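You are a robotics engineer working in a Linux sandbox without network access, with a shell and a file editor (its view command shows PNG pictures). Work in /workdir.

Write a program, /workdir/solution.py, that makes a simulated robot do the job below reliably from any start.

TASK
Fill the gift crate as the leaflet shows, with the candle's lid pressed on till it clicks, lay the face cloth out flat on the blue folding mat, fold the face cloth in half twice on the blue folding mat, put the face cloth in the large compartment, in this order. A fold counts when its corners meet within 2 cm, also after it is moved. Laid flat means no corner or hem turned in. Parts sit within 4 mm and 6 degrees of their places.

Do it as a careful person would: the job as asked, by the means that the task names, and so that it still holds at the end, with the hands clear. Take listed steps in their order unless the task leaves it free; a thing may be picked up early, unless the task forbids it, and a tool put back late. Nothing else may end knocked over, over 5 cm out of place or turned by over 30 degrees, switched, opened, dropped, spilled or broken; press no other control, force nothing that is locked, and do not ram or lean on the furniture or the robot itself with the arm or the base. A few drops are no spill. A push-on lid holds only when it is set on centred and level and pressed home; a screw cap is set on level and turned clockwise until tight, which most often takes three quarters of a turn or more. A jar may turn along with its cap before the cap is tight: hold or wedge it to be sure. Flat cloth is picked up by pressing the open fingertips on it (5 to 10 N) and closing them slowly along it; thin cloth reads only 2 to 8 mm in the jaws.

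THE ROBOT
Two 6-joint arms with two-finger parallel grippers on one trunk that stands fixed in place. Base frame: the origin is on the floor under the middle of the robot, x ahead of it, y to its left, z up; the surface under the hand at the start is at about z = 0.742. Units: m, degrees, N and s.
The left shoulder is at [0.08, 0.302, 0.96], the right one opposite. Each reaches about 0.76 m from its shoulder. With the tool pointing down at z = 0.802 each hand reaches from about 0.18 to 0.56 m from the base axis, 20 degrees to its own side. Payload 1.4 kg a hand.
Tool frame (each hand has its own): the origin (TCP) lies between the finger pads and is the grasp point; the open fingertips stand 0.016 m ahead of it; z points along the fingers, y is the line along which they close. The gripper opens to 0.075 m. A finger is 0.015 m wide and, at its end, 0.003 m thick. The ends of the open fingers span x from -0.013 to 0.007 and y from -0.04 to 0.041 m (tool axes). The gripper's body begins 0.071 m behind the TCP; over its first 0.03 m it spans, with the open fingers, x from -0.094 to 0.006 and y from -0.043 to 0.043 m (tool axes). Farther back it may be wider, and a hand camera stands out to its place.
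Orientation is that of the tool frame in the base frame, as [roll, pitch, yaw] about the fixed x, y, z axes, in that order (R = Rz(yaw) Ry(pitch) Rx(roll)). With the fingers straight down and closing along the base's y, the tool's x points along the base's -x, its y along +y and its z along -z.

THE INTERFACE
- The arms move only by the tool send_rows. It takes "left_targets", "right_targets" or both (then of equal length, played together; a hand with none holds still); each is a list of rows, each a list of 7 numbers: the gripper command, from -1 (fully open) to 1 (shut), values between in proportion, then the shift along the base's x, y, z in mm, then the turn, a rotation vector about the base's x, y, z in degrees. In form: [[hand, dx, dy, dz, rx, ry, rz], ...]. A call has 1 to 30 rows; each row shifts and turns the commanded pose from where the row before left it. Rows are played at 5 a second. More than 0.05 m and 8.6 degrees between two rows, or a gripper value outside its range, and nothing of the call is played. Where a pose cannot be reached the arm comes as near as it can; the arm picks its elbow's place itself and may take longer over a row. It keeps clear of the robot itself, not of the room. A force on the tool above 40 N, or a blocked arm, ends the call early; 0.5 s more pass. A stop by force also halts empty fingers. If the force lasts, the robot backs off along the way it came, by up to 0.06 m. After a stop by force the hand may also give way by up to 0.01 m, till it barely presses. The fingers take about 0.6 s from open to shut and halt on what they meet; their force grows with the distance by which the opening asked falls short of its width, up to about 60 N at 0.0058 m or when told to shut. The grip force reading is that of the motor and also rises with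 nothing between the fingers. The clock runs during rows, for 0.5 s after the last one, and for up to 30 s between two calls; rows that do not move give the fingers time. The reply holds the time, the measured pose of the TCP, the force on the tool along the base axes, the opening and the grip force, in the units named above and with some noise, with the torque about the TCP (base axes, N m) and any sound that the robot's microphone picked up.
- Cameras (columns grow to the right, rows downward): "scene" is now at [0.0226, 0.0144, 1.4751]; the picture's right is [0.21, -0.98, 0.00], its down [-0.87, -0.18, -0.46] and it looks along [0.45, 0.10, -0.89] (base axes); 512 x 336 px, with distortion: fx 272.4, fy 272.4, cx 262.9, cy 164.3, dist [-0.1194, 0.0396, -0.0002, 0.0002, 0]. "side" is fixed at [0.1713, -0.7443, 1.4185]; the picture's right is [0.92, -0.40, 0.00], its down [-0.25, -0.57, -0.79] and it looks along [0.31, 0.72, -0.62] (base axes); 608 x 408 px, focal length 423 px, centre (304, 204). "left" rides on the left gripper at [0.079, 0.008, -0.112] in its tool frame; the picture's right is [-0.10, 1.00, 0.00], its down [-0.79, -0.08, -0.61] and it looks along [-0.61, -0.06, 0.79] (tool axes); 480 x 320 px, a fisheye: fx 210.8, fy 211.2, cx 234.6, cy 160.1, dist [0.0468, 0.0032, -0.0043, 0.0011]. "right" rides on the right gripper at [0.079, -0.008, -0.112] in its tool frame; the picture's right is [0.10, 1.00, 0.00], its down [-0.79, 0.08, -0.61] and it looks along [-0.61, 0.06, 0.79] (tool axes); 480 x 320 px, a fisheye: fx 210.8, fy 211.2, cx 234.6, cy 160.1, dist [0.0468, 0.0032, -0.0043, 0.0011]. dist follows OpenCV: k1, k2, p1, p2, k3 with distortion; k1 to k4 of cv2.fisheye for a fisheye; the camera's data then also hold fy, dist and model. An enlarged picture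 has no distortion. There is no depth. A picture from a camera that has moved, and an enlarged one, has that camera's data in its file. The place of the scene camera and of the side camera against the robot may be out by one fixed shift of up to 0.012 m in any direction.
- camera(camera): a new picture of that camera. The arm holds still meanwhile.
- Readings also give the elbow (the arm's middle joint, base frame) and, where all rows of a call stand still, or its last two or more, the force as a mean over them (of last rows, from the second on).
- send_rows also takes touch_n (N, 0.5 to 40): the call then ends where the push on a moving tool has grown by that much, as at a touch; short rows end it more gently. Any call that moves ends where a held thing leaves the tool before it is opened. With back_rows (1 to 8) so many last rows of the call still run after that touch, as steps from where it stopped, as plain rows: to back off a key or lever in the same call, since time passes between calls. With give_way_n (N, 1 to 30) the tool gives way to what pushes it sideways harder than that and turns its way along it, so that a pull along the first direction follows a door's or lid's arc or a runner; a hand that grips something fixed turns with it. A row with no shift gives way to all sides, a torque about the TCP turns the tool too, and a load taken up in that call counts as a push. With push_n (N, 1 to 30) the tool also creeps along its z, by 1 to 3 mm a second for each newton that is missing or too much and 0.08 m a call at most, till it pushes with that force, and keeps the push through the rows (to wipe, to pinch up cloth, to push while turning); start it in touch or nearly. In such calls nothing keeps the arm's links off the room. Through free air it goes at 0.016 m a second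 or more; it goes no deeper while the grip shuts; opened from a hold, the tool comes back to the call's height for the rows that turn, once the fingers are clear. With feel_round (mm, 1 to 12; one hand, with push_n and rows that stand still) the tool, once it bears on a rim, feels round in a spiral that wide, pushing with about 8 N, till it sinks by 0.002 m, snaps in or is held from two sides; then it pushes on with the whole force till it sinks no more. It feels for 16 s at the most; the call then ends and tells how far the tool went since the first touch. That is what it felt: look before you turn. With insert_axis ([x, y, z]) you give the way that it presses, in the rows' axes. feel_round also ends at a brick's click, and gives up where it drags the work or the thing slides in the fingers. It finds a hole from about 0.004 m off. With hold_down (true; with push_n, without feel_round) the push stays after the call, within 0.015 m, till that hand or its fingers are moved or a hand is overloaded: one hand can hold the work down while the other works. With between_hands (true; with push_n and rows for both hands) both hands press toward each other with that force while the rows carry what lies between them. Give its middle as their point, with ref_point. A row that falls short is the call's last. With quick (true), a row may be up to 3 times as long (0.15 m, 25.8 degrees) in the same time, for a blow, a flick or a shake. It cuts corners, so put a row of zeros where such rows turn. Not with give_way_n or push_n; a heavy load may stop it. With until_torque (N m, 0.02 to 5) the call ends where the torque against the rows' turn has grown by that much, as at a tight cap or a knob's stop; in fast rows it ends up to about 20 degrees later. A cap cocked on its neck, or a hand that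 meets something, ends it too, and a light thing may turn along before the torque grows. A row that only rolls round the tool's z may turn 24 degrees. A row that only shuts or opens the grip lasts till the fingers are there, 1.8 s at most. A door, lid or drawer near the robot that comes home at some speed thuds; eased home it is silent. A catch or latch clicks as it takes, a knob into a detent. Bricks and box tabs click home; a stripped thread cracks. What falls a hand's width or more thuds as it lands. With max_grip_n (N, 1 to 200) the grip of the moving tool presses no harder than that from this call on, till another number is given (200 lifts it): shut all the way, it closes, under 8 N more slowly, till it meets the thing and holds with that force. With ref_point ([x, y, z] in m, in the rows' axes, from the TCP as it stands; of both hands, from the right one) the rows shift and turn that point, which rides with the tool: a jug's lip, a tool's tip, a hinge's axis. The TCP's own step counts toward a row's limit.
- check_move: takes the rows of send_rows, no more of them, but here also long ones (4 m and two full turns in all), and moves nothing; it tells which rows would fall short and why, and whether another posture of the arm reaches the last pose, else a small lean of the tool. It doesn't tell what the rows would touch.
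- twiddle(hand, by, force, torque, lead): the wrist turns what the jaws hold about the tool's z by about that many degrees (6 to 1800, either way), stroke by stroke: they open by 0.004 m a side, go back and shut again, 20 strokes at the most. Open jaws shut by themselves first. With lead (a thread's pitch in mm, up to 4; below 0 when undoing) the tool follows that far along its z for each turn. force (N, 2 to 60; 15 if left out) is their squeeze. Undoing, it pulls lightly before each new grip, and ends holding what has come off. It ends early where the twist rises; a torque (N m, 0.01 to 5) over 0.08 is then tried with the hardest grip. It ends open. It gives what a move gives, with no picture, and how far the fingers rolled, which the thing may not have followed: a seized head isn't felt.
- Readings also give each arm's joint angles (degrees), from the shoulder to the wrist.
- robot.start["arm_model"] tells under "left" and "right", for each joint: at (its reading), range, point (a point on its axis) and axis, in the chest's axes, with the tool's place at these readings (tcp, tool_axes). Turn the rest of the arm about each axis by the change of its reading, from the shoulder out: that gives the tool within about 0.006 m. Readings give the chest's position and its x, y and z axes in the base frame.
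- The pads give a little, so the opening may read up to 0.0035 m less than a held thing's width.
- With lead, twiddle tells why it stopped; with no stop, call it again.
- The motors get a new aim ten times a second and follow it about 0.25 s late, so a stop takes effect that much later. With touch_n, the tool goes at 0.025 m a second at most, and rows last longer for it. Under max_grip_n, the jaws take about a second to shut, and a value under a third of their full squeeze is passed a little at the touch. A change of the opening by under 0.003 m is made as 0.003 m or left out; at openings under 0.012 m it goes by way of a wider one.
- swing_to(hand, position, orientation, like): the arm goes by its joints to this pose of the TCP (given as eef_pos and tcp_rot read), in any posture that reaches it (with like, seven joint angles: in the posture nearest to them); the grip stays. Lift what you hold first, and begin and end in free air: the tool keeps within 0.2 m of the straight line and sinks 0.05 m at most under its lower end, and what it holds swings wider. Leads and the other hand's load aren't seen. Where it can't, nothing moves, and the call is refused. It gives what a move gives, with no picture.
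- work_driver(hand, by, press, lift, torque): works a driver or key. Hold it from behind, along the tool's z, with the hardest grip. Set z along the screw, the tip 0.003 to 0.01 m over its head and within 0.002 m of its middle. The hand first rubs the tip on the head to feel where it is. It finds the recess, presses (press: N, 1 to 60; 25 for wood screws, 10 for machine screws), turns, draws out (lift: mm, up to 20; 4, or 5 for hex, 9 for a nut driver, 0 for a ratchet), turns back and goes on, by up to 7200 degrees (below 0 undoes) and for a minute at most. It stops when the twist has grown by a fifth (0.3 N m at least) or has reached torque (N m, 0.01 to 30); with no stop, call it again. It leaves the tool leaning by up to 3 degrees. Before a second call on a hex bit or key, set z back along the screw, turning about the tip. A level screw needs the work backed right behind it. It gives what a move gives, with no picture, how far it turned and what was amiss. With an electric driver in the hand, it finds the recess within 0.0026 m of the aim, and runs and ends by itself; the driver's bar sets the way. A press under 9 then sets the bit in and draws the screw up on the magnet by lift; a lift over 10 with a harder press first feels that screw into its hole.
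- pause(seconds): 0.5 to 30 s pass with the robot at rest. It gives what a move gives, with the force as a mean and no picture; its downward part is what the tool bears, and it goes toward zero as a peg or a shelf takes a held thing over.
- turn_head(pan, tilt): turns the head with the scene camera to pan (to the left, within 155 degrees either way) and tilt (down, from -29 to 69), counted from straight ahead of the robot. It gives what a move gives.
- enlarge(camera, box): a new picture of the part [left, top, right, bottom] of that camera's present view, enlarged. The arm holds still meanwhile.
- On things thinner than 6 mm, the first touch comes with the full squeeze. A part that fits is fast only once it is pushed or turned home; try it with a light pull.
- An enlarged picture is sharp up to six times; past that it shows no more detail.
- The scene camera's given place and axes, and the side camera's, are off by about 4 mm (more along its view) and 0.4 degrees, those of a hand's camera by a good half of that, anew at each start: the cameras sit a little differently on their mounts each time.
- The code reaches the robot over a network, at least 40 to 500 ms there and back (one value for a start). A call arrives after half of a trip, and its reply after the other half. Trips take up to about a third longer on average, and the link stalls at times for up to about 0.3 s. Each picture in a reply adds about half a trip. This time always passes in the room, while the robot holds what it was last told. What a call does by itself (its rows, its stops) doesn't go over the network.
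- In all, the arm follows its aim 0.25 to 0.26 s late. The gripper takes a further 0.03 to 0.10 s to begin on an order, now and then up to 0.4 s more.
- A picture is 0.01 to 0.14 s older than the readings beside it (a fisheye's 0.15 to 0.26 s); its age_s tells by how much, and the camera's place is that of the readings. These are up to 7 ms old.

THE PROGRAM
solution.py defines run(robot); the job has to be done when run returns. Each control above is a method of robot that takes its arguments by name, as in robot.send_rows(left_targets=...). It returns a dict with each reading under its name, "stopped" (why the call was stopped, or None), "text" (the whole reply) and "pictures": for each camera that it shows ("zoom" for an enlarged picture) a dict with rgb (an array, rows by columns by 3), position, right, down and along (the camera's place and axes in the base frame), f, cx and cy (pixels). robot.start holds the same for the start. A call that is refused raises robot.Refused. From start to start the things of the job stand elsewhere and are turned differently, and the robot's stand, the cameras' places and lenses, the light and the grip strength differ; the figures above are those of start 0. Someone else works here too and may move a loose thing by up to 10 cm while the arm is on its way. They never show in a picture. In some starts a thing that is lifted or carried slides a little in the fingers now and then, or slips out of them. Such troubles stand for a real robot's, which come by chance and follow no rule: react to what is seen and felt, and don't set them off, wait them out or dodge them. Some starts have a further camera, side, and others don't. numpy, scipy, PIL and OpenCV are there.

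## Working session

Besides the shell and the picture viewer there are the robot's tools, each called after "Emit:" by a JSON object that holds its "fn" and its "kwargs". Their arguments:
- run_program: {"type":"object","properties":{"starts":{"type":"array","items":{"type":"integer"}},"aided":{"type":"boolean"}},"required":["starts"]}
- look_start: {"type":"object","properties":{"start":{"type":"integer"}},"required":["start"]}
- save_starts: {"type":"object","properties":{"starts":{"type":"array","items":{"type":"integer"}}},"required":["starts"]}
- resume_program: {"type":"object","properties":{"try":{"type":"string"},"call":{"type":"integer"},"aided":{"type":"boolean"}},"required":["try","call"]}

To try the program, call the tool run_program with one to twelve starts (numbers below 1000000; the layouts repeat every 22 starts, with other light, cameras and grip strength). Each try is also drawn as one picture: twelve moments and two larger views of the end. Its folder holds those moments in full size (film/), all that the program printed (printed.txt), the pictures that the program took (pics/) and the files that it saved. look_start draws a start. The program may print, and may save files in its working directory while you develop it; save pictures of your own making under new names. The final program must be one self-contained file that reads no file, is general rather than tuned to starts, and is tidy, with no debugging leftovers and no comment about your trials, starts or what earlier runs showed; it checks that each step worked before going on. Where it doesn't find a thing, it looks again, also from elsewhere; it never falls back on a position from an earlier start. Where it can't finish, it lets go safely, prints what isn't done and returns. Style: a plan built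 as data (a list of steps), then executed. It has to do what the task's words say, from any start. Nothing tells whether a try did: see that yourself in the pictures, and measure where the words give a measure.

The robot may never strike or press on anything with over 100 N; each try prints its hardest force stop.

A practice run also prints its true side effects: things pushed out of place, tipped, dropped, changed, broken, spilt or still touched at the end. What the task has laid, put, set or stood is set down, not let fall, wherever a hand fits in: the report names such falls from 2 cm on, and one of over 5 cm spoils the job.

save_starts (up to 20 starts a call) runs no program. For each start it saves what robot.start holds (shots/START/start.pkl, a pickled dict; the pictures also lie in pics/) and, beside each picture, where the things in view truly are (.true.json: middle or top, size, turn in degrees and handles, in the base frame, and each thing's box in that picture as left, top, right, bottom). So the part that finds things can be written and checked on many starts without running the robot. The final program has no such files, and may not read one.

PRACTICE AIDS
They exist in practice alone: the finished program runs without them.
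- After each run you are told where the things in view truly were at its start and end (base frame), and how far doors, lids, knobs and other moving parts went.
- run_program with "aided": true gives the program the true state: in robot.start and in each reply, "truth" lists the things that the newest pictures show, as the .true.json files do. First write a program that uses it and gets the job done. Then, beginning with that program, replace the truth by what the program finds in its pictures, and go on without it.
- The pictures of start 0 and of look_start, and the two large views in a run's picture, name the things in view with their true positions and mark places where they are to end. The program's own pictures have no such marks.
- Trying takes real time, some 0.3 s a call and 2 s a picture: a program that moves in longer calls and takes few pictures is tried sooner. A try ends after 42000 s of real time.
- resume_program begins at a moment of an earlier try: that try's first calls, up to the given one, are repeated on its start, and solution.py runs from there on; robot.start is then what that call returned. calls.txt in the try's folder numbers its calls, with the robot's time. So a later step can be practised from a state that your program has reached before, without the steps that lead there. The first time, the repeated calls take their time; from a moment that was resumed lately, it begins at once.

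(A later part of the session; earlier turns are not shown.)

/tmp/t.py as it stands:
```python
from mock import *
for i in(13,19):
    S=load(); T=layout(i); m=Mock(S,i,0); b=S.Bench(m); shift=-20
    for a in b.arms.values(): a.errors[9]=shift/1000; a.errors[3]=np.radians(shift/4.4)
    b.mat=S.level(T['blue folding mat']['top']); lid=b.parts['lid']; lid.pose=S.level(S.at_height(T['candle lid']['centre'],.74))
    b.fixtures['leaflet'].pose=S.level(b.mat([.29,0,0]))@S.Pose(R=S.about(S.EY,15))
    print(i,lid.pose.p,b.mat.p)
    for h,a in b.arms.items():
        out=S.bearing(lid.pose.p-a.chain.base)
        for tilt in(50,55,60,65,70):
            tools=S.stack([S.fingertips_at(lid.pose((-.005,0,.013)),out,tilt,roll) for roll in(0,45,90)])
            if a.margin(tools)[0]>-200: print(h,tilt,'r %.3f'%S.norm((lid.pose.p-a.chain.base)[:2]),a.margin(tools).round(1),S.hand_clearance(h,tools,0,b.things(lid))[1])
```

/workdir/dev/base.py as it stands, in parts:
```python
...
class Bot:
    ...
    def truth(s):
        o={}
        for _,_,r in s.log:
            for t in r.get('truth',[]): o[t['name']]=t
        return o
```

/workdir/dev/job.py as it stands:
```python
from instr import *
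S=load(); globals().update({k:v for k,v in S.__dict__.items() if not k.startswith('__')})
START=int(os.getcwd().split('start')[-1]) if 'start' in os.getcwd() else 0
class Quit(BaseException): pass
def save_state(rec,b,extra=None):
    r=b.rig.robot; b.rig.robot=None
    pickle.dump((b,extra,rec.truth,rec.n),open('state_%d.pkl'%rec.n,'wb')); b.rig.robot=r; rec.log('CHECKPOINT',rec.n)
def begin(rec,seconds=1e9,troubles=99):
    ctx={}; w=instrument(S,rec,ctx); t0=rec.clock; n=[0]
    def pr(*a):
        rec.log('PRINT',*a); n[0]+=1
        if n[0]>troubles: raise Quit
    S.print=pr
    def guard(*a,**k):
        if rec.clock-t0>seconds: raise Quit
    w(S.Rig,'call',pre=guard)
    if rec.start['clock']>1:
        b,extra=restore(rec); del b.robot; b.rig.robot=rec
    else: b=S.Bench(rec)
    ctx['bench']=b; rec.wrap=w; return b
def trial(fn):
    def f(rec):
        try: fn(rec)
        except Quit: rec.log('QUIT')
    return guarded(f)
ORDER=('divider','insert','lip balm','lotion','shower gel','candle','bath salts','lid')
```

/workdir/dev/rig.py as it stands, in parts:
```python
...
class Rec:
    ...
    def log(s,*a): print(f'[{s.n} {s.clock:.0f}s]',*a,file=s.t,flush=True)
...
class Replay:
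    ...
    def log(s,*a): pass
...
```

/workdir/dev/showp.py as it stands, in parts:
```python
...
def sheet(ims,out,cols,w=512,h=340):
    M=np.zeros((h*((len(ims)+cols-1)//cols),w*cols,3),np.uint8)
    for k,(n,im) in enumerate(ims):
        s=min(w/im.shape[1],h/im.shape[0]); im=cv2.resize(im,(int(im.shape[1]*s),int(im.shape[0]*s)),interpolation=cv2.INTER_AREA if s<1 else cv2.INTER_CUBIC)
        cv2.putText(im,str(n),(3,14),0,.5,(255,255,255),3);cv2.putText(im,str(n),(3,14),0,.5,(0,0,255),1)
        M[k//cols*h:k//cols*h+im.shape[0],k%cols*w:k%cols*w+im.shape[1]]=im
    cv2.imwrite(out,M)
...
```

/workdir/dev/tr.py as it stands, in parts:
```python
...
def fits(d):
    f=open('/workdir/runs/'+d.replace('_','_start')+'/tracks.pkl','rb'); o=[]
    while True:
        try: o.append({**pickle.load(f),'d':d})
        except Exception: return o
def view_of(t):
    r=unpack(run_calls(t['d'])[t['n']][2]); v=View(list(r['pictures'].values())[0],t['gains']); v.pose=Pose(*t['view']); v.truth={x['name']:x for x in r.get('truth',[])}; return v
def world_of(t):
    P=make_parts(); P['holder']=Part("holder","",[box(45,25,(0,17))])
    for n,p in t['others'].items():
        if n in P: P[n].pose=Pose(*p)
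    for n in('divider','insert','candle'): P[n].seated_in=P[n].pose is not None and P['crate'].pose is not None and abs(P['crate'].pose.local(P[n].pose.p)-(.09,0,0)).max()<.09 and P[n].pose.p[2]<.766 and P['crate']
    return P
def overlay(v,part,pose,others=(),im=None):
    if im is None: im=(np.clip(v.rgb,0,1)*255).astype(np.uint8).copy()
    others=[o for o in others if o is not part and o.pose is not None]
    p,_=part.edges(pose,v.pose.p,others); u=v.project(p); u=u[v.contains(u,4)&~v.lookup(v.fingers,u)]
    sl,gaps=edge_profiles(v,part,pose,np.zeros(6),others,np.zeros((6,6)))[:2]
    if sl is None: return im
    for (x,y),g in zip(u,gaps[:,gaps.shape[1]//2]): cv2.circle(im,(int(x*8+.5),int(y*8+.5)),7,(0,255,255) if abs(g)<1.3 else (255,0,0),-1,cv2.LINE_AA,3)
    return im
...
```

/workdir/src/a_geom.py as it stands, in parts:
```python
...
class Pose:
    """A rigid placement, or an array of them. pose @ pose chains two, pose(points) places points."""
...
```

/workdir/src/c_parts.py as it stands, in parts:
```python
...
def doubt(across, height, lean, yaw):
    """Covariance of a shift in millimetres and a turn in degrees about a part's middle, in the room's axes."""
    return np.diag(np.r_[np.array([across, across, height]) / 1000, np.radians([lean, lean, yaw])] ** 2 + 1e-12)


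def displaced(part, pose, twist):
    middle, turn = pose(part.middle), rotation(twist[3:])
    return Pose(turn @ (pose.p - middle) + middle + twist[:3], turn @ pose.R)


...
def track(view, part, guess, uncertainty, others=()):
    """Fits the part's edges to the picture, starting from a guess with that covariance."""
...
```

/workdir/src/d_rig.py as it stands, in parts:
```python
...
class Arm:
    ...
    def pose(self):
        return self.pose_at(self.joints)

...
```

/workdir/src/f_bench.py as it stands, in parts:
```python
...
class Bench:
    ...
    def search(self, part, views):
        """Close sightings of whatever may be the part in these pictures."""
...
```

```bash
cd /workdir && awk -F'[][ ]' '$2>=149 && $2<=166' runs/054_start786/log.txt | cut -c1-170 | uniq | head -50; python3 dev/show.py 3 1.0 054_786:155-163 054_770:94 054_827:195; sed -n 1,40p dev/t.py
```

```text
[149 243s]    track candle q 0.85 moved [-0.1  0.1  0.1] 0.1° err [-0.1 -0.8 -0.4] lean 18.6/19
[149 243s]    track candle q 0.85 moved [-0.1  0.   0.1] 0.1° err [-0.1 -0.8 -0.4] lean 18.6/19
[149 243s]    track insert q 0.79 moved [0.6 0.1 0.3] 0.1° err [-0.6  0.1 -0.3] yaw 0.7 lean 0.4/0
[149 243s]    rel [-3.3  1.2 23.8] lean 18.2 
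[150 247s]    guide r z 0.8082 off [-6.7  0.7 -3.8] [ 0.3  1.8 -0.1] F [ 2. -1.  1.] o 0.0368
[150 247s]  LET_GO
[151 248s]    grip {'right': (0.0528, 0.0528, 0.1)}
[152 249s]    guide r z 0.8282 off [ 2.3 -0.5  1.3] [-0.  -0.7 -0.1] F [-0.  0. -2.] o 0.0528
[154 251s]    track crate q 0.86 moved [ 1.3  1.2 -0. ] 0.0° err [-0.2  0.6 -0. ] yaw 0.4 lean 0.0/0
[155 251s]    track insert q 0.90 moved [ 1.2  1.8 -0. ] 0.3° err [-0.5  0.8 -0. ] yaw 0.4 lean 0.0/0
[156 251s]    track candle q 0.51 moved [ 1.6 -0.2  1.4] 0.5° err [ 0.6  0.5 -9.6] lean 0.5/3
[156 251s]    track candle q 0.50 moved [2.3 1.4 1.3] 0.6° err [ 0.6  0.4 -9.6] lean 0.5/3
[156 251s]    track candle q 0.90 moved [-0.8 -1.3  5.1] 7.0° err [ 2.2 -0.6 -1.9] lean 3.3/3
[156 251s]    track candle q 0.51 moved [-1.7 -2.6  1.8] 9.5° err [-0.7  1.5 -5.2] lean 3.6/3
[156 251s]    track candle q 0.56 moved [ 2.2 -2.4  4.7] 3.4° err [-0.9  1.7 -2.3] lean 7.5/3
[156 251s]    track candle q 0.56 moved [4.2 1.1 4. ] 7.2° err [-0.9  1.7 -3. ] lean 6.5/3
[156 251s]    track candle q 0.90 moved [4.7 2.6 5.8] 11.0° err [ 1.7 -0.2 -1.2] lean 3.3/3
[156 251s]    track candle q 0.90 moved [1.3 2.1 5. ] 7.8° err [ 2.3 -0.7 -2. ] lean 3.3/3
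[156 251s]    track candle q 0.60 moved [-1.3 -1.   2.6] 17.4° err [ 1.7 -0.3 -4.4] lean 8.4/3
[156 251s]    track candle q 0.15 moved [1.5 0.7 1.3] 3.3° err [ 3.3  4.2 -5.7] lean 21.9/3
[156 251s]    track candle q 0.17 moved [0.7 0.1 1. ] 3.0° err [-0.4  4.7 -6. ] lean 21.1/3
[156 251s]    track candle q 0.42 moved [ 1.3 -0.5  1.3] 2.2° err [-2.5  3.  -5.7] lean 22.9/3
[156 251s]    track candle q 0.11 moved [-0.3 -0.  -0.2] 1.7° err [-5.3  0.6 -7.2] lean 22.5/3
[156 251s]    track candle q 0.12 moved [-2.1 -0.5 -0.6] 5.0° err [-5.9 -2.7 -7.6] lean 23.7/3
[156 251s]    track candle q 0.18 moved [ 0.3  0.7 -0.5] 4.7° err [-0.6 -2.7 -7.5] lean 28.3/3
[156 251s]    track candle q 0.54 moved [0.7 1.2 4.8] 8.5° err [ 2.6 -1.  -2.2] lean 16.2/3
[156 251s]    track candle q 0.15 moved [3.9 1.  3.1] 5.5° err [ 6.9  1.7 -3.9] lean 33.3/3
[156 251s]    track candle q 0.15 moved [2.9 1.2 1.6] 5.3° err [ 5.3  3.9 -5.4] lean 34.0/3
[156 251s]    track candle q 0.15 moved [-0.9  0.4 -1.3] 2.1° err [ 0.1  4.5 -8.3] lean 38.3/3
[156 251s]    track candle q 0.19 moved [ 2.1  5.7 -1.3] 3.3° err [ 1.  10.3 -8.3] lean 39.8/3
[156 251s]    track candle q 0.24 moved [-4.4  1.  -3.8] 2.2° err [ -7.5   5.1 -10.8] lean 37.5/3
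[156 251s]    track candle q 0.22 moved [-1.   3.8 -3.3] 3.3° err [ -5.5   6.4 -10.3] lean 40.5/3
[156 251s]    track candle q 0.10 moved [-3.1  3.3 -4.4] 2.4° err [ -8.1   3.9 -11.4] lean 39.5/3
[156 251s]    track candle q 0.20 moved [ 0.1 -1.2  0.2] 3.7° err [-4.4 -2.6 -6.8] lean 39.1/3
[156 251s]    track candle q 0.19 moved [-2.5  0.1 -0.5] 3.3° err [-5.5 -2.8 -7.5] lean 41.3/3
[156 251s]    track candle q 0.17 moved [-0.6 -0.6 -0.1] 0.8° err [-1.6 -3.9 -7.1] lean 38.7/3
[156 251s]    track candle q 0.17 moved [3.3 3.6 2.2] 6.2° err [ 4.3  0.8 -4.8] lean 33.3/3
[156 251s]    track candle q 0.34 moved [-1.4  1.5  0.1] 6.3° err [ 1.   0.1 -6.9] lean 39.9/3
[156 251s]  PICK candle right hd -30 tilt 37 -> hd -10 tilt 40 tip [ 3.6  0.  24. ] w 0.038 final True
[157 257s]    travel r [ 0.569 -0.445  0.836] m 34.3 lag [-0.04  0.18  0.2  -1.35  0.34  0.51] o 0.0528
[158 257s]    track candle q 0.91 moved [-1.2 -0.2  1.7] 0.6° err [ 0.4 -0.4  0.5] lean 2.8/3
[159 259s]    guide r z 0.8067 off [0.1 0.1 0.3] [0.1 0.  0.1] F [-1.  1.  1.] o 0.0528
[159 259s]  SEIZE
[160 260s]    grip {'right': (0.0, 0.0368, 36.1)}
[160 260s]  SEAT
[161 263s]    travel r [ 0.575 -0.445  0.831] m 11.7 lag [-0.01  0.73  0.17 -0.15 -1.03 -0.88] o 0.0368
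[162 263s]    track candle q 0.70 moved [-0.3  0.1 -2.1] 0.9° err [ 0.3  0.  -1.6] lean 16.4/17
[162 263s]    track insert q 0.07 moved [1.2 0.3 0.1] 0.2° err [  3.7   8.1 -20.9] yaw -4.4 lean 0.0/13
[162 263s]    track insert q 0.15 moved [10.5 -8.3 -0.7] 0.3° err [ 13.1  -0.4 -21.7] yaw -4.3 lean 0.0/13
[162 263s]    rel [ 1.1 -3.  40.3] lean 16.4 
6
from f1 import *
X=[];out=[]
for c in rows(['030','031','034','035','043']):
    if len(c['sh'])<4 or not all(c['sh']): continue
    a,b,p=c['a'],c['b'],c['p']; e=np.array([a[1]-a[0],a[2]-a[3]]); lay=int(c['d'][-3:])%22
    sh=np.array([s[0] for s in c['sh']]); plan=p[:,6]-b[[0,3],0]; drag=plan.mean()-2 if lay in(0,5,11,3,4,8,12,15,17,18,20) else 0
    base=b[[0,3],0]+drag+sh[2:]; ct=c['carried'][:,4]-base; lt=c['lined'][:,4]-base; cz=c['carried'][:,6]; lz=c['lined'][:,6]
    bite=b[[1,2],0]-c['pinched'][:,4]
    X.append([e[:,0].mean(),ct.mean(),cz.mean(),lt.mean(),lz.mean(),bite.mean(),drag>0,c['pinched'][:,0].mean(),p[:,5].mean(),(b[[1,2],0]-b[[0,3],0]).mean(),int(c['d'][:3])])
X=np.array(X,float); np.set_printoptions(precision=1,suppress=True,linewidth=150)
names='e ct cz lt lz bite drag open tilt side run'.split()
print(len(X)); print(dict(zip(names,np.corrcoef(X.T)[0].round(2)))); print(X.mean(0),X.std(0))
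for sel in (X[:,6]>0,X[:,6]==0):
    Y=X[sel]; print(Y.mean(0),Y.std(0)); print(dict(zip(names,np.corrcoef(Y.T)[0].round(2))))
A=np.c_[X[:,1:10]-X[:,1:10].mean(0),np.ones(len(X))]; w=np.linalg.lstsq(A,X[:,0],rcond=None)[0]; r=X[:,0]-A@w; se=np.sqrt(np.diag(np.linalg.inv(A.T@A))*r.var()*len(X)/(len(X)-10))
for n,a,s in zip(names[1:],w,se): print(n,'%.2f +- %.2f'%(a,s))
print(r.std()); print(X[np.argsort(X[:,1])][:,:7])
```

View /workdir/view/a.png

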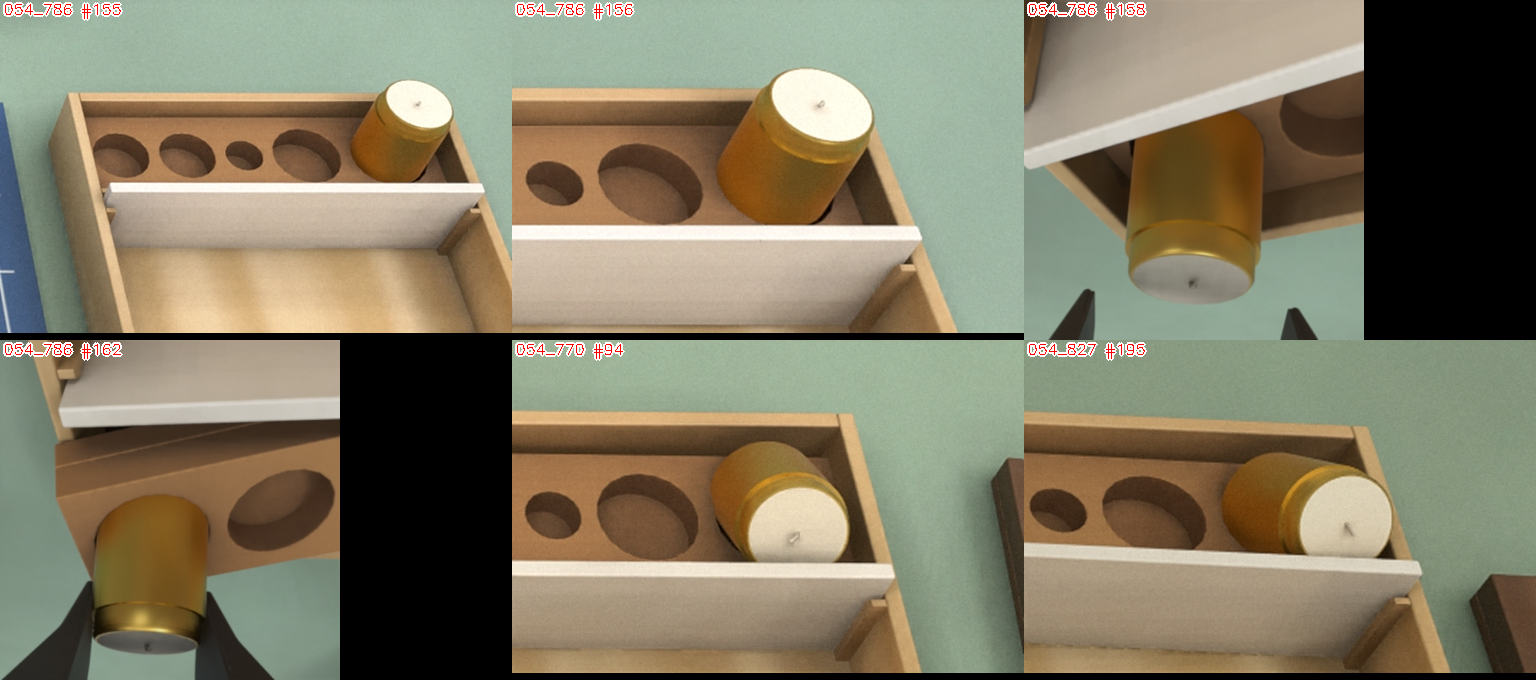

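```bash
cd /workdir && cat > dev/cand2.py <<'EOF'
import glob,re,sys
for f in sorted(glob.glob('/workdir/runs/0[2-9]*_start*/log.txt')):
    run=f.split('/')[-2]
    if int(run[:3])<24: continue
    cur=None; seq=[]; ins=0; inseat=False
    for l in open(f):
        m=re.search(r'PACK (.*)',l)
        if m: cur=m.group(1).strip()
        if cur!='candle': continue
        if l.rstrip().endswith(' SEAT'): inseat=True
        if 'LET_GO' in l and inseat: inseat=False; seq.append('G')
        if l.rstrip().endswith(' PRESS'): seq.append('P')
        m=re.search(r'track insert .*lean [\d.]+/(\d+)',l)
        if m: ins=max(ins,int(m.group(1)))
        m=re.search(r'rel \[\s*(\S+)\s+(\S+)\s+(\S+)\s*\] lean (\S+)',l)
        if m and inseat:
            z=float(m.group(3))
            if z<15: seq.append('%.0f'%z)
            elif seq and seq[-1]!='^': seq.append('^')
    if '^' in seq or ins>1: print(run,int(run[9:])%22,'ins',ins,' '.join(seq[:30]))
EOF
python3 dev/cand2.py; sed -n 1,60p dev/rig.py | cut -c1-200
```

```text
030_start356 4 ins 0 12 ^ 7 1 G
030_start363 11 ins 3 14 ^ 13 ^ 8 1 G
030_start366 14 ins 0 13 ^ 10 3 G
031_start382 8 ins 0 11 ^ 7 0 G
031_start392 18 ins 0 11 ^ 11 3 G
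035_start444 4 ins 3 11 ^ 10 1 G
035_start445 5 ins 7 10 7 ^ 6 -7 G P
035_start454 14 ins 0 12 ^ 8 -0 G
039_start502 18 ins 0 G ^ 12 ^ 11 ^ 11 ^ 8 -0 G
043_start529 1 ins 0 11 ^ 7 3 G
045_start576 4 ins 3 11 ^ 10 0 G
045_start583 11 ins 0 12 ^ 8 2 G
045_start592 20 ins 0 12 ^ 12 ^ 9 0 G
046_start614 20 ins 0 12 ^ 12 ^ 9 3 G
048_start619 3 ins 0 14 ^ 11 0 G
048_start632 16 ins 0 9 7 ^ 6 4 G P
053_start695 13 ins 0 11 11 ^ 4 -2 G P P
053_start717 13 ins 0 11 10 ^ 7 4 G P P P P P P P P P P P P P P P P P P P
054_start771 1 ins 0 P ^ 6 0 G
054_start773 3 ins 3 P ^ 11 ^ 11 0 G
054_start776 6 ins 0 P ^ 7 2 G
054_start779 9 ins 0 10 10 ^ 7 5 G P
054_start783 13 ins 0 P ^ 6 3 G P
054_start786 16 ins 13 P ^ G ^ G ^ G ^ G ^ G ^
054_start805 13 ins 0 P ^ 6 4 G P
"""dev helpers: load src as one module, record calls, replay them"""
import os
for k in('OMP_NUM_THREADS','OPENBLAS_NUM_THREADS'): os.environ[k]='1'
import glob,sys,types,pickle,time,traceback,numpy as np,cv2
np.set_printoptions(precision=4,suppress=True,linewidth=200)
def load(src='/workdir/src'):
    m=types.ModuleType('sol'); sys.modules['sol']=m
    for f in sorted(glob.glob(src+'/*.py')): exec(compile(open(f).read(),f,'exec'),m.__dict__)
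    return m
def pack(r):
    r=dict(r); r['pictures']={k:{**p,'rgb':cv2.imencode('.png',p['rgb'],[cv2.IMWRITE_PNG_COMPRESSION,1])[1]} for k,p in r['pictures'].items()}; return r
def unpack(r):
    r=dict(r); r['pictures']={k:{**p,'rgb':cv2.imdecode(p['rgb'],1)} for k,p in r['pictures'].items()}; return r
class Rec:
    def __init__(s,robot):
        s.r=robot; s.start=robot.start; s.Refused=robot.Refused; s.n=0; s.clock=s.start.get('clock',0); s.truth={}
        s.f=open('calls.pkl','wb'); s.t=open('log.txt','w'); s.t0=time.time(); s._save('start',{},s.start)
    def _save(s,name,k,r):
        for t in r.get('truth',[]): s.truth[t['name']]=t
        pickle.dump((name,k,{**pack(r),'n':s.n}),s.f); s.f.flush()
    def log(s,*a): print(f'[{s.n} {s.clock:.0f}s]',*a,file=s.t,flush=True)
    def __getattr__(s,name):
        if name.startswith('__'): raise AttributeError(name)
        def f(**k):
            r=getattr(s.r,name)(**k); s.n+=1; s.clock=r.get('clock',s.clock); s._save(name,k,r)
            extra=[l for l in r['text'].split('\n') if not l.startswith(('left_','right_','clock','chest','head','left joints','right joints','taken','stops so far','stopped in')) and 'times; it' not 
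            if r['stopped'] or extra: s.log('  !',name,r['stopped'],extra)
            return r
        return f
def calls(d):
    f=open(d+'/calls.pkl','rb'); o=[]
    while True:
        try: o.append(pickle.load(f))
        except Exception: return o
def guarded(fn):
    def run(robot):
        rec=Rec(robot)
        try: fn(rec)
        except Exception: rec.log(traceback.format_exc()); print('EXC',traceback.format_exc()[-200:])
        rec.log('END wall %.0f cpu %.0f'%(time.time()-rec.t0,time.process_time()))
    return run

class Replay:
    """stands in for Rec, answering from a recording"""
    def __init__(s,d):
        s.C=calls(d); s.n=0; s.truth={}; s.start=s._get(); s.Refused=RuntimeError; s.clock=0
    def _get(s):
        r=unpack(s.C[s.n][2])
        for t in r.get('truth',[]): s.truth[t['name']]=t
        return r
    def log(s,*a): pass
    def __getattr__(s,name):
        if name.startswith('__'): raise AttributeError(name)
        def f(**k):
            s.n+=1; assert s.C[s.n][0]==name,(s.n,name,s.C[s.n][0]); return s._get()
        return f
def checkpoint(rec,g,extra,name=None):
    r=g.robot; g.robot=None
    pickle.dump((g,extra,rec.truth,rec.n),open(name or 'state_%d.pkl'%rec.n,'wb')); g.robot=r; rec.log('CHECKPOINT',rec.n)
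def restore(rec):
```

```bash
cd /workdir && sed -n 8,16p dev/instr.py | cut -c1-600 | tail -3; grep -n "def restore" -A8 dev/rig.py; ls runs/054_start770; ls dev/*.py | tr '\n' ' '
```

```text
    def track(view,part,guess,unc,others=()):
        s=tr(view,part,guess,unc,others)
        if not ctx.get('quiet'):
60:def restore(rec):
61-    """finds the checkpoint whose readings match robot.start"""
62-    best=None
63-    for f in glob.glob('/workdir/runs/*/state_*.pkl'):
64-        d=os.path.dirname(f); n=int(f.split('_')[-1][:-4])
65-        try: t=[float(l.split()[1]) for l in open(d+'/calls.txt') if l.split()[0]==str(n)][0]
66-        except Exception: continue
67-        if d.split('start')[-1]!=os.getcwd().split('start')[-1]: continue
68-        e=abs(t-rec.start['clock'])
calls.pkl
calls.txt
film
film.png
lags.txt
log.txt
outlines.pkl
pics
printed.txt
solution.py
state_23.pkl
state_44.pkl
state_68.pkl
tracks.pkl
dev/appr.py dev/askew.py dev/att.py dev/base.py dev/build.py dev/cal0.py dev/cal1.py dev/cand2.py dev/candstat.py dev/cl.py dev/clothlog.py dev/col.py dev/corn.py dev/corners.py dev/cq.py dev/cs.py dev/cv.py dev/cw.py dev/data.py dev/drops.py dev/dry.py dev/e46.py dev/e46b.py dev/e47.py dev/e48.py dev/e49.py dev/e50.py dev/e_plan_053_lidhooks.py dev/ed.py dev/ent.py dev/est.py dev/exp1.py dev/exp2.py dev/f1.py dev/f1b.py dev/f1r.py dev/f2.py dev/f2p.py dev/fallback_032.py dev/fallback_049.py dev/fallback_052.py dev/fallen.py dev/farlie.py dev/fe.py dev/fe2.py dev/fe3.py dev/feat.py dev/fitp.py dev/flat.py dev/heaps.py dev/held.py dev/hue.py dev/inbox.py dev/ins.py dev/instr.py dev/jl.py dev/job.py dev/kp.py dev/kp2.py dev/lag.py dev/lag2.py dev/lag3.py dev/lag4.py dev/lagev.py dev/lagfit.py dev/land.py dev/lay.py dev/leanstat.py dev/looks.py dev/meas.py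 dev/mkstate.py dev/mock.py dev/mockc.py dev/mont.py dev/mv.py dev/opt.py dev/pics.py dev/pk.py dev/presses.py dev/presses2.py dev/reach.py dev/recov.py dev/refit.py dev/reg.py dev/ridge.py dev/rig.py dev/rp.py dev/seam.py dev/seq.py dev/show.py dev/showp.py dev/slides.py dev/slips.py dev/sp.py dev/spots.py dev/st.py dev/story.py dev/stub.py dev/stw.py dev/t.py dev/t2.py dev/t3.py dev/t4.py dev/t587.py dev/tr.py dev/var.py dev/wstory.py dev/x.py dev/x_crate.py dev/x_wedge.py dev/x_whole.py 
```

```bash
cd /workdir && grep -o "pickle.dump(dict(n=getattr.*" dev/instr.py | cut -c1-600; cat dev/tr.py | head -40
```

```text
pickle.dump(dict(n=getattr(view,'n',None),cam=getattr(view,'cam',None),gains=getattr(view,'g',1),view=(view.pose.p,view.pose.R),part=part.name,guess=(guess.p,guess.R),unc=unc,pose=(s.pose.p,s.pose.R),q=s.quality,others={o.name:(o.pose.p,o.pose.R) for o in others if o.pose is not None}),tf); tf.flush()
"""tr.py cols scale 012_23:calls ... : overlays of the logged fits (RE=1: refit with current code)"""
import sys; sys.path.insert(0,'/workdir/dev')
from job import *
from show import sheet
_C={}
def run_calls(d):
    if d not in _C: _C.clear(); _C[d]={c[2]['n']:c for c in calls('/workdir/runs/'+d.replace('_','_start'))}
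    return _C[d]
def fits(d):
    f=open('/workdir/runs/'+d.replace('_','_start')+'/tracks.pkl','rb'); o=[]
    while True:
        try: o.append({**pickle.load(f),'d':d})
        except Exception: return o
def view_of(t):
    r=unpack(run_calls(t['d'])[t['n']][2]); v=View(list(r['pictures'].values())[0],t['gains']); v.pose=Pose(*t['view']); v.truth={x['name']:x for x in r.get('truth',[])}; return v
def world_of(t):
    P=make_parts(); P['holder']=Part("holder","",[box(45,25,(0,17))])
    for n,p in t['others'].items():
        if n in P: P[n].pose=Pose(*p)
    for n in('divider','insert','candle'): P[n].seated_in=P[n].pose is not None and P['crate'].pose is not None and abs(P['crate'].pose.local(P[n].pose.p)-(.09,0,0)).max()<.09 and P[n].pose.p[2]<.766 and P['crate']
    return P
def overlay(v,part,pose,others=(),im=None):
    if im is None: im=(np.clip(v.rgb,0,1)*255).astype(np.uint8).copy()
    others=[o for o in others if o is not part and o.pose is not None]
    p,_=part.edges(pose,v.pose.p,others); u=v.project(p); u=u[v.contains(u,4)&~v.lookup(v.fingers,u)]
    sl,gaps=edge_profiles(v,part,pose,np.zeros(6),others,np.zeros((6,6)))[:2]
    if sl is None: return im
    for (x,y),g in zip(u,gaps[:,gaps.shape[1]//2]): cv2.circle(im,(int(x*8+.5),int(y*8+.5)),7,(0,255,255) if abs(g)<1.3 else (255,0,0),-1,cv2.LINE_AA,3)
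    return im
if __name__=='__main__':
    cols=int(sys.argv[1]); sc=float(sys.argv[2]); ims={}
    for a in sys.argv[3:]:
        d,sel=(a+':1-9999').split(':')[:2]
        for t in fits(d):
            if any(int(p.split('-')[0])<=t['n']<=int(p.split('-')[-1]) for p in sel.split(',')):
                v=view_of(t); P=world_of(t); k=f"{d} #{t['n']}"; pose=Pose(*t['pose'])
                if os.environ.get('RE'): pose=track(v,P[t['part']],Pose(*t['guess']),t['unc'],P.values()).pose
                ims[k]=overlay(v,P[t['part']],pose,P.values(),ims.get(k))
    sheet(list(ims.items()),'/workdir/view/a.png',cols,int(480*sc),int(320*sc)); print(len(ims))
```

```bash
cd /workdir/dev && cat > w1.py <<'EOF'
from tr import *
ims=[]
for d,n in(('054_770',94),('054_827',195),('053_739',291),('054_805',158),('054_849',157),('054_776',121)):
    T=[t for t in fits(d) if t['n']==n and t['part']=='candle']; t=T[0]; v=view_of(t); P=world_of(t); part=P['candle']; part.seated_in=None
    things=[p for p in P.values() if p.pose is not None]; g=Pose(*t['guess'])
    slants=[displaced(part,g,np.r_[0.004*(UP+way),np.radians(s)*np.cross(UP,way)]) for s,step in((10,60),(24,45),(38,30),(52,30)) for way in map(direction,range(0,360,step))]
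    t0=time.process_time()
    ss=sorted((track(v,part,p,doubt(2.5,2.5,3.5,0),things) for p in slants),key=lambda s:-s.evidence)
    tr=v.truth['travel candle']
    print(d,tr['tilt'],'%.1fs'%(time.process_time()-t0),[(round(s.quality,2),round(s.pose.lean),s.points) for s in ss[:4]])
    for s in ss[:2]:
        for k in range(3):
            s=track(v,part,s.pose,doubt(2,2,4,4),things); print('    ',round(s.quality,2),round(s.pose.lean),s.points,end='')
        print()
        ims.append((d,overlay(v,part,s.pose,things)))
sheet(ims[:4:2]+ims[4::2],'/workdir/view/a.png',3)
EOF
python3 w1.py
```

```text
054_770 51 1.5s [(np.float64(0.89), 51, 187), (np.float64(0.57), 47, 194), (np.float64(0.55), 35, 183), (np.float64(0.54), 34, 194)]
     0.89 51 189     0.9 51 191     0.9 51 192
     0.89 51 187     0.89 51 188     0.9 51 189
054_827 46 1.4s [(np.float64(0.9), 47, 145), (np.float64(0.57), 44, 146), (np.float64(0.51), 49, 228), (np.float64(0.42), 53, 149)]
     0.9 47 145     0.91 47 145     0.91 47 144
     0.91 47 145     0.91 47 145     0.91 47 144
053_739 40 1.4s [(np.float64(0.77), 40, 202), (np.float64(0.49), 56, 207), (np.float64(0.49), 45, 186), (np.float64(0.49), 33, 172)]
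     0.77 40 206     0.76 40 209     0.76 40 211
     0.52 56 214     0.51 56 220     0.51 56 222
054_805 51 1.4s [(np.float64(0.85), 51, 191), (np.float64(0.67), 56, 207), (np.float64(0.49), 36, 180), (np.float64(0.49), 44, 185)]
     0.84 51 191     0.84 51 191     0.84 51 191
     0.67 56 207     0.68 56 208     0.69 56 208
054_849 55 1.4s [(np.float64(0.29), 41, 174), (np.float64(0.29), 36, 179), (np.float64(0.28), 56, 183), (np.float64(0.28), 38, 184)]
     0.3 41 174     0.27 43 173     0.29 41 175
     0.3 36 174     0.3 36 173     0.3 36 173
054_776 45 1.4s [(np.float64(0.76), 45, 235), (np.float64(0.68), 49, 237), (np.float64(0.52), 30, 174), (np.float64(0.46), 13, 171)]
     0.75 45 238     0.75 45 240     0.75 45 241
     0.69 49 239     0.68 49 240     0.75 45 238
```

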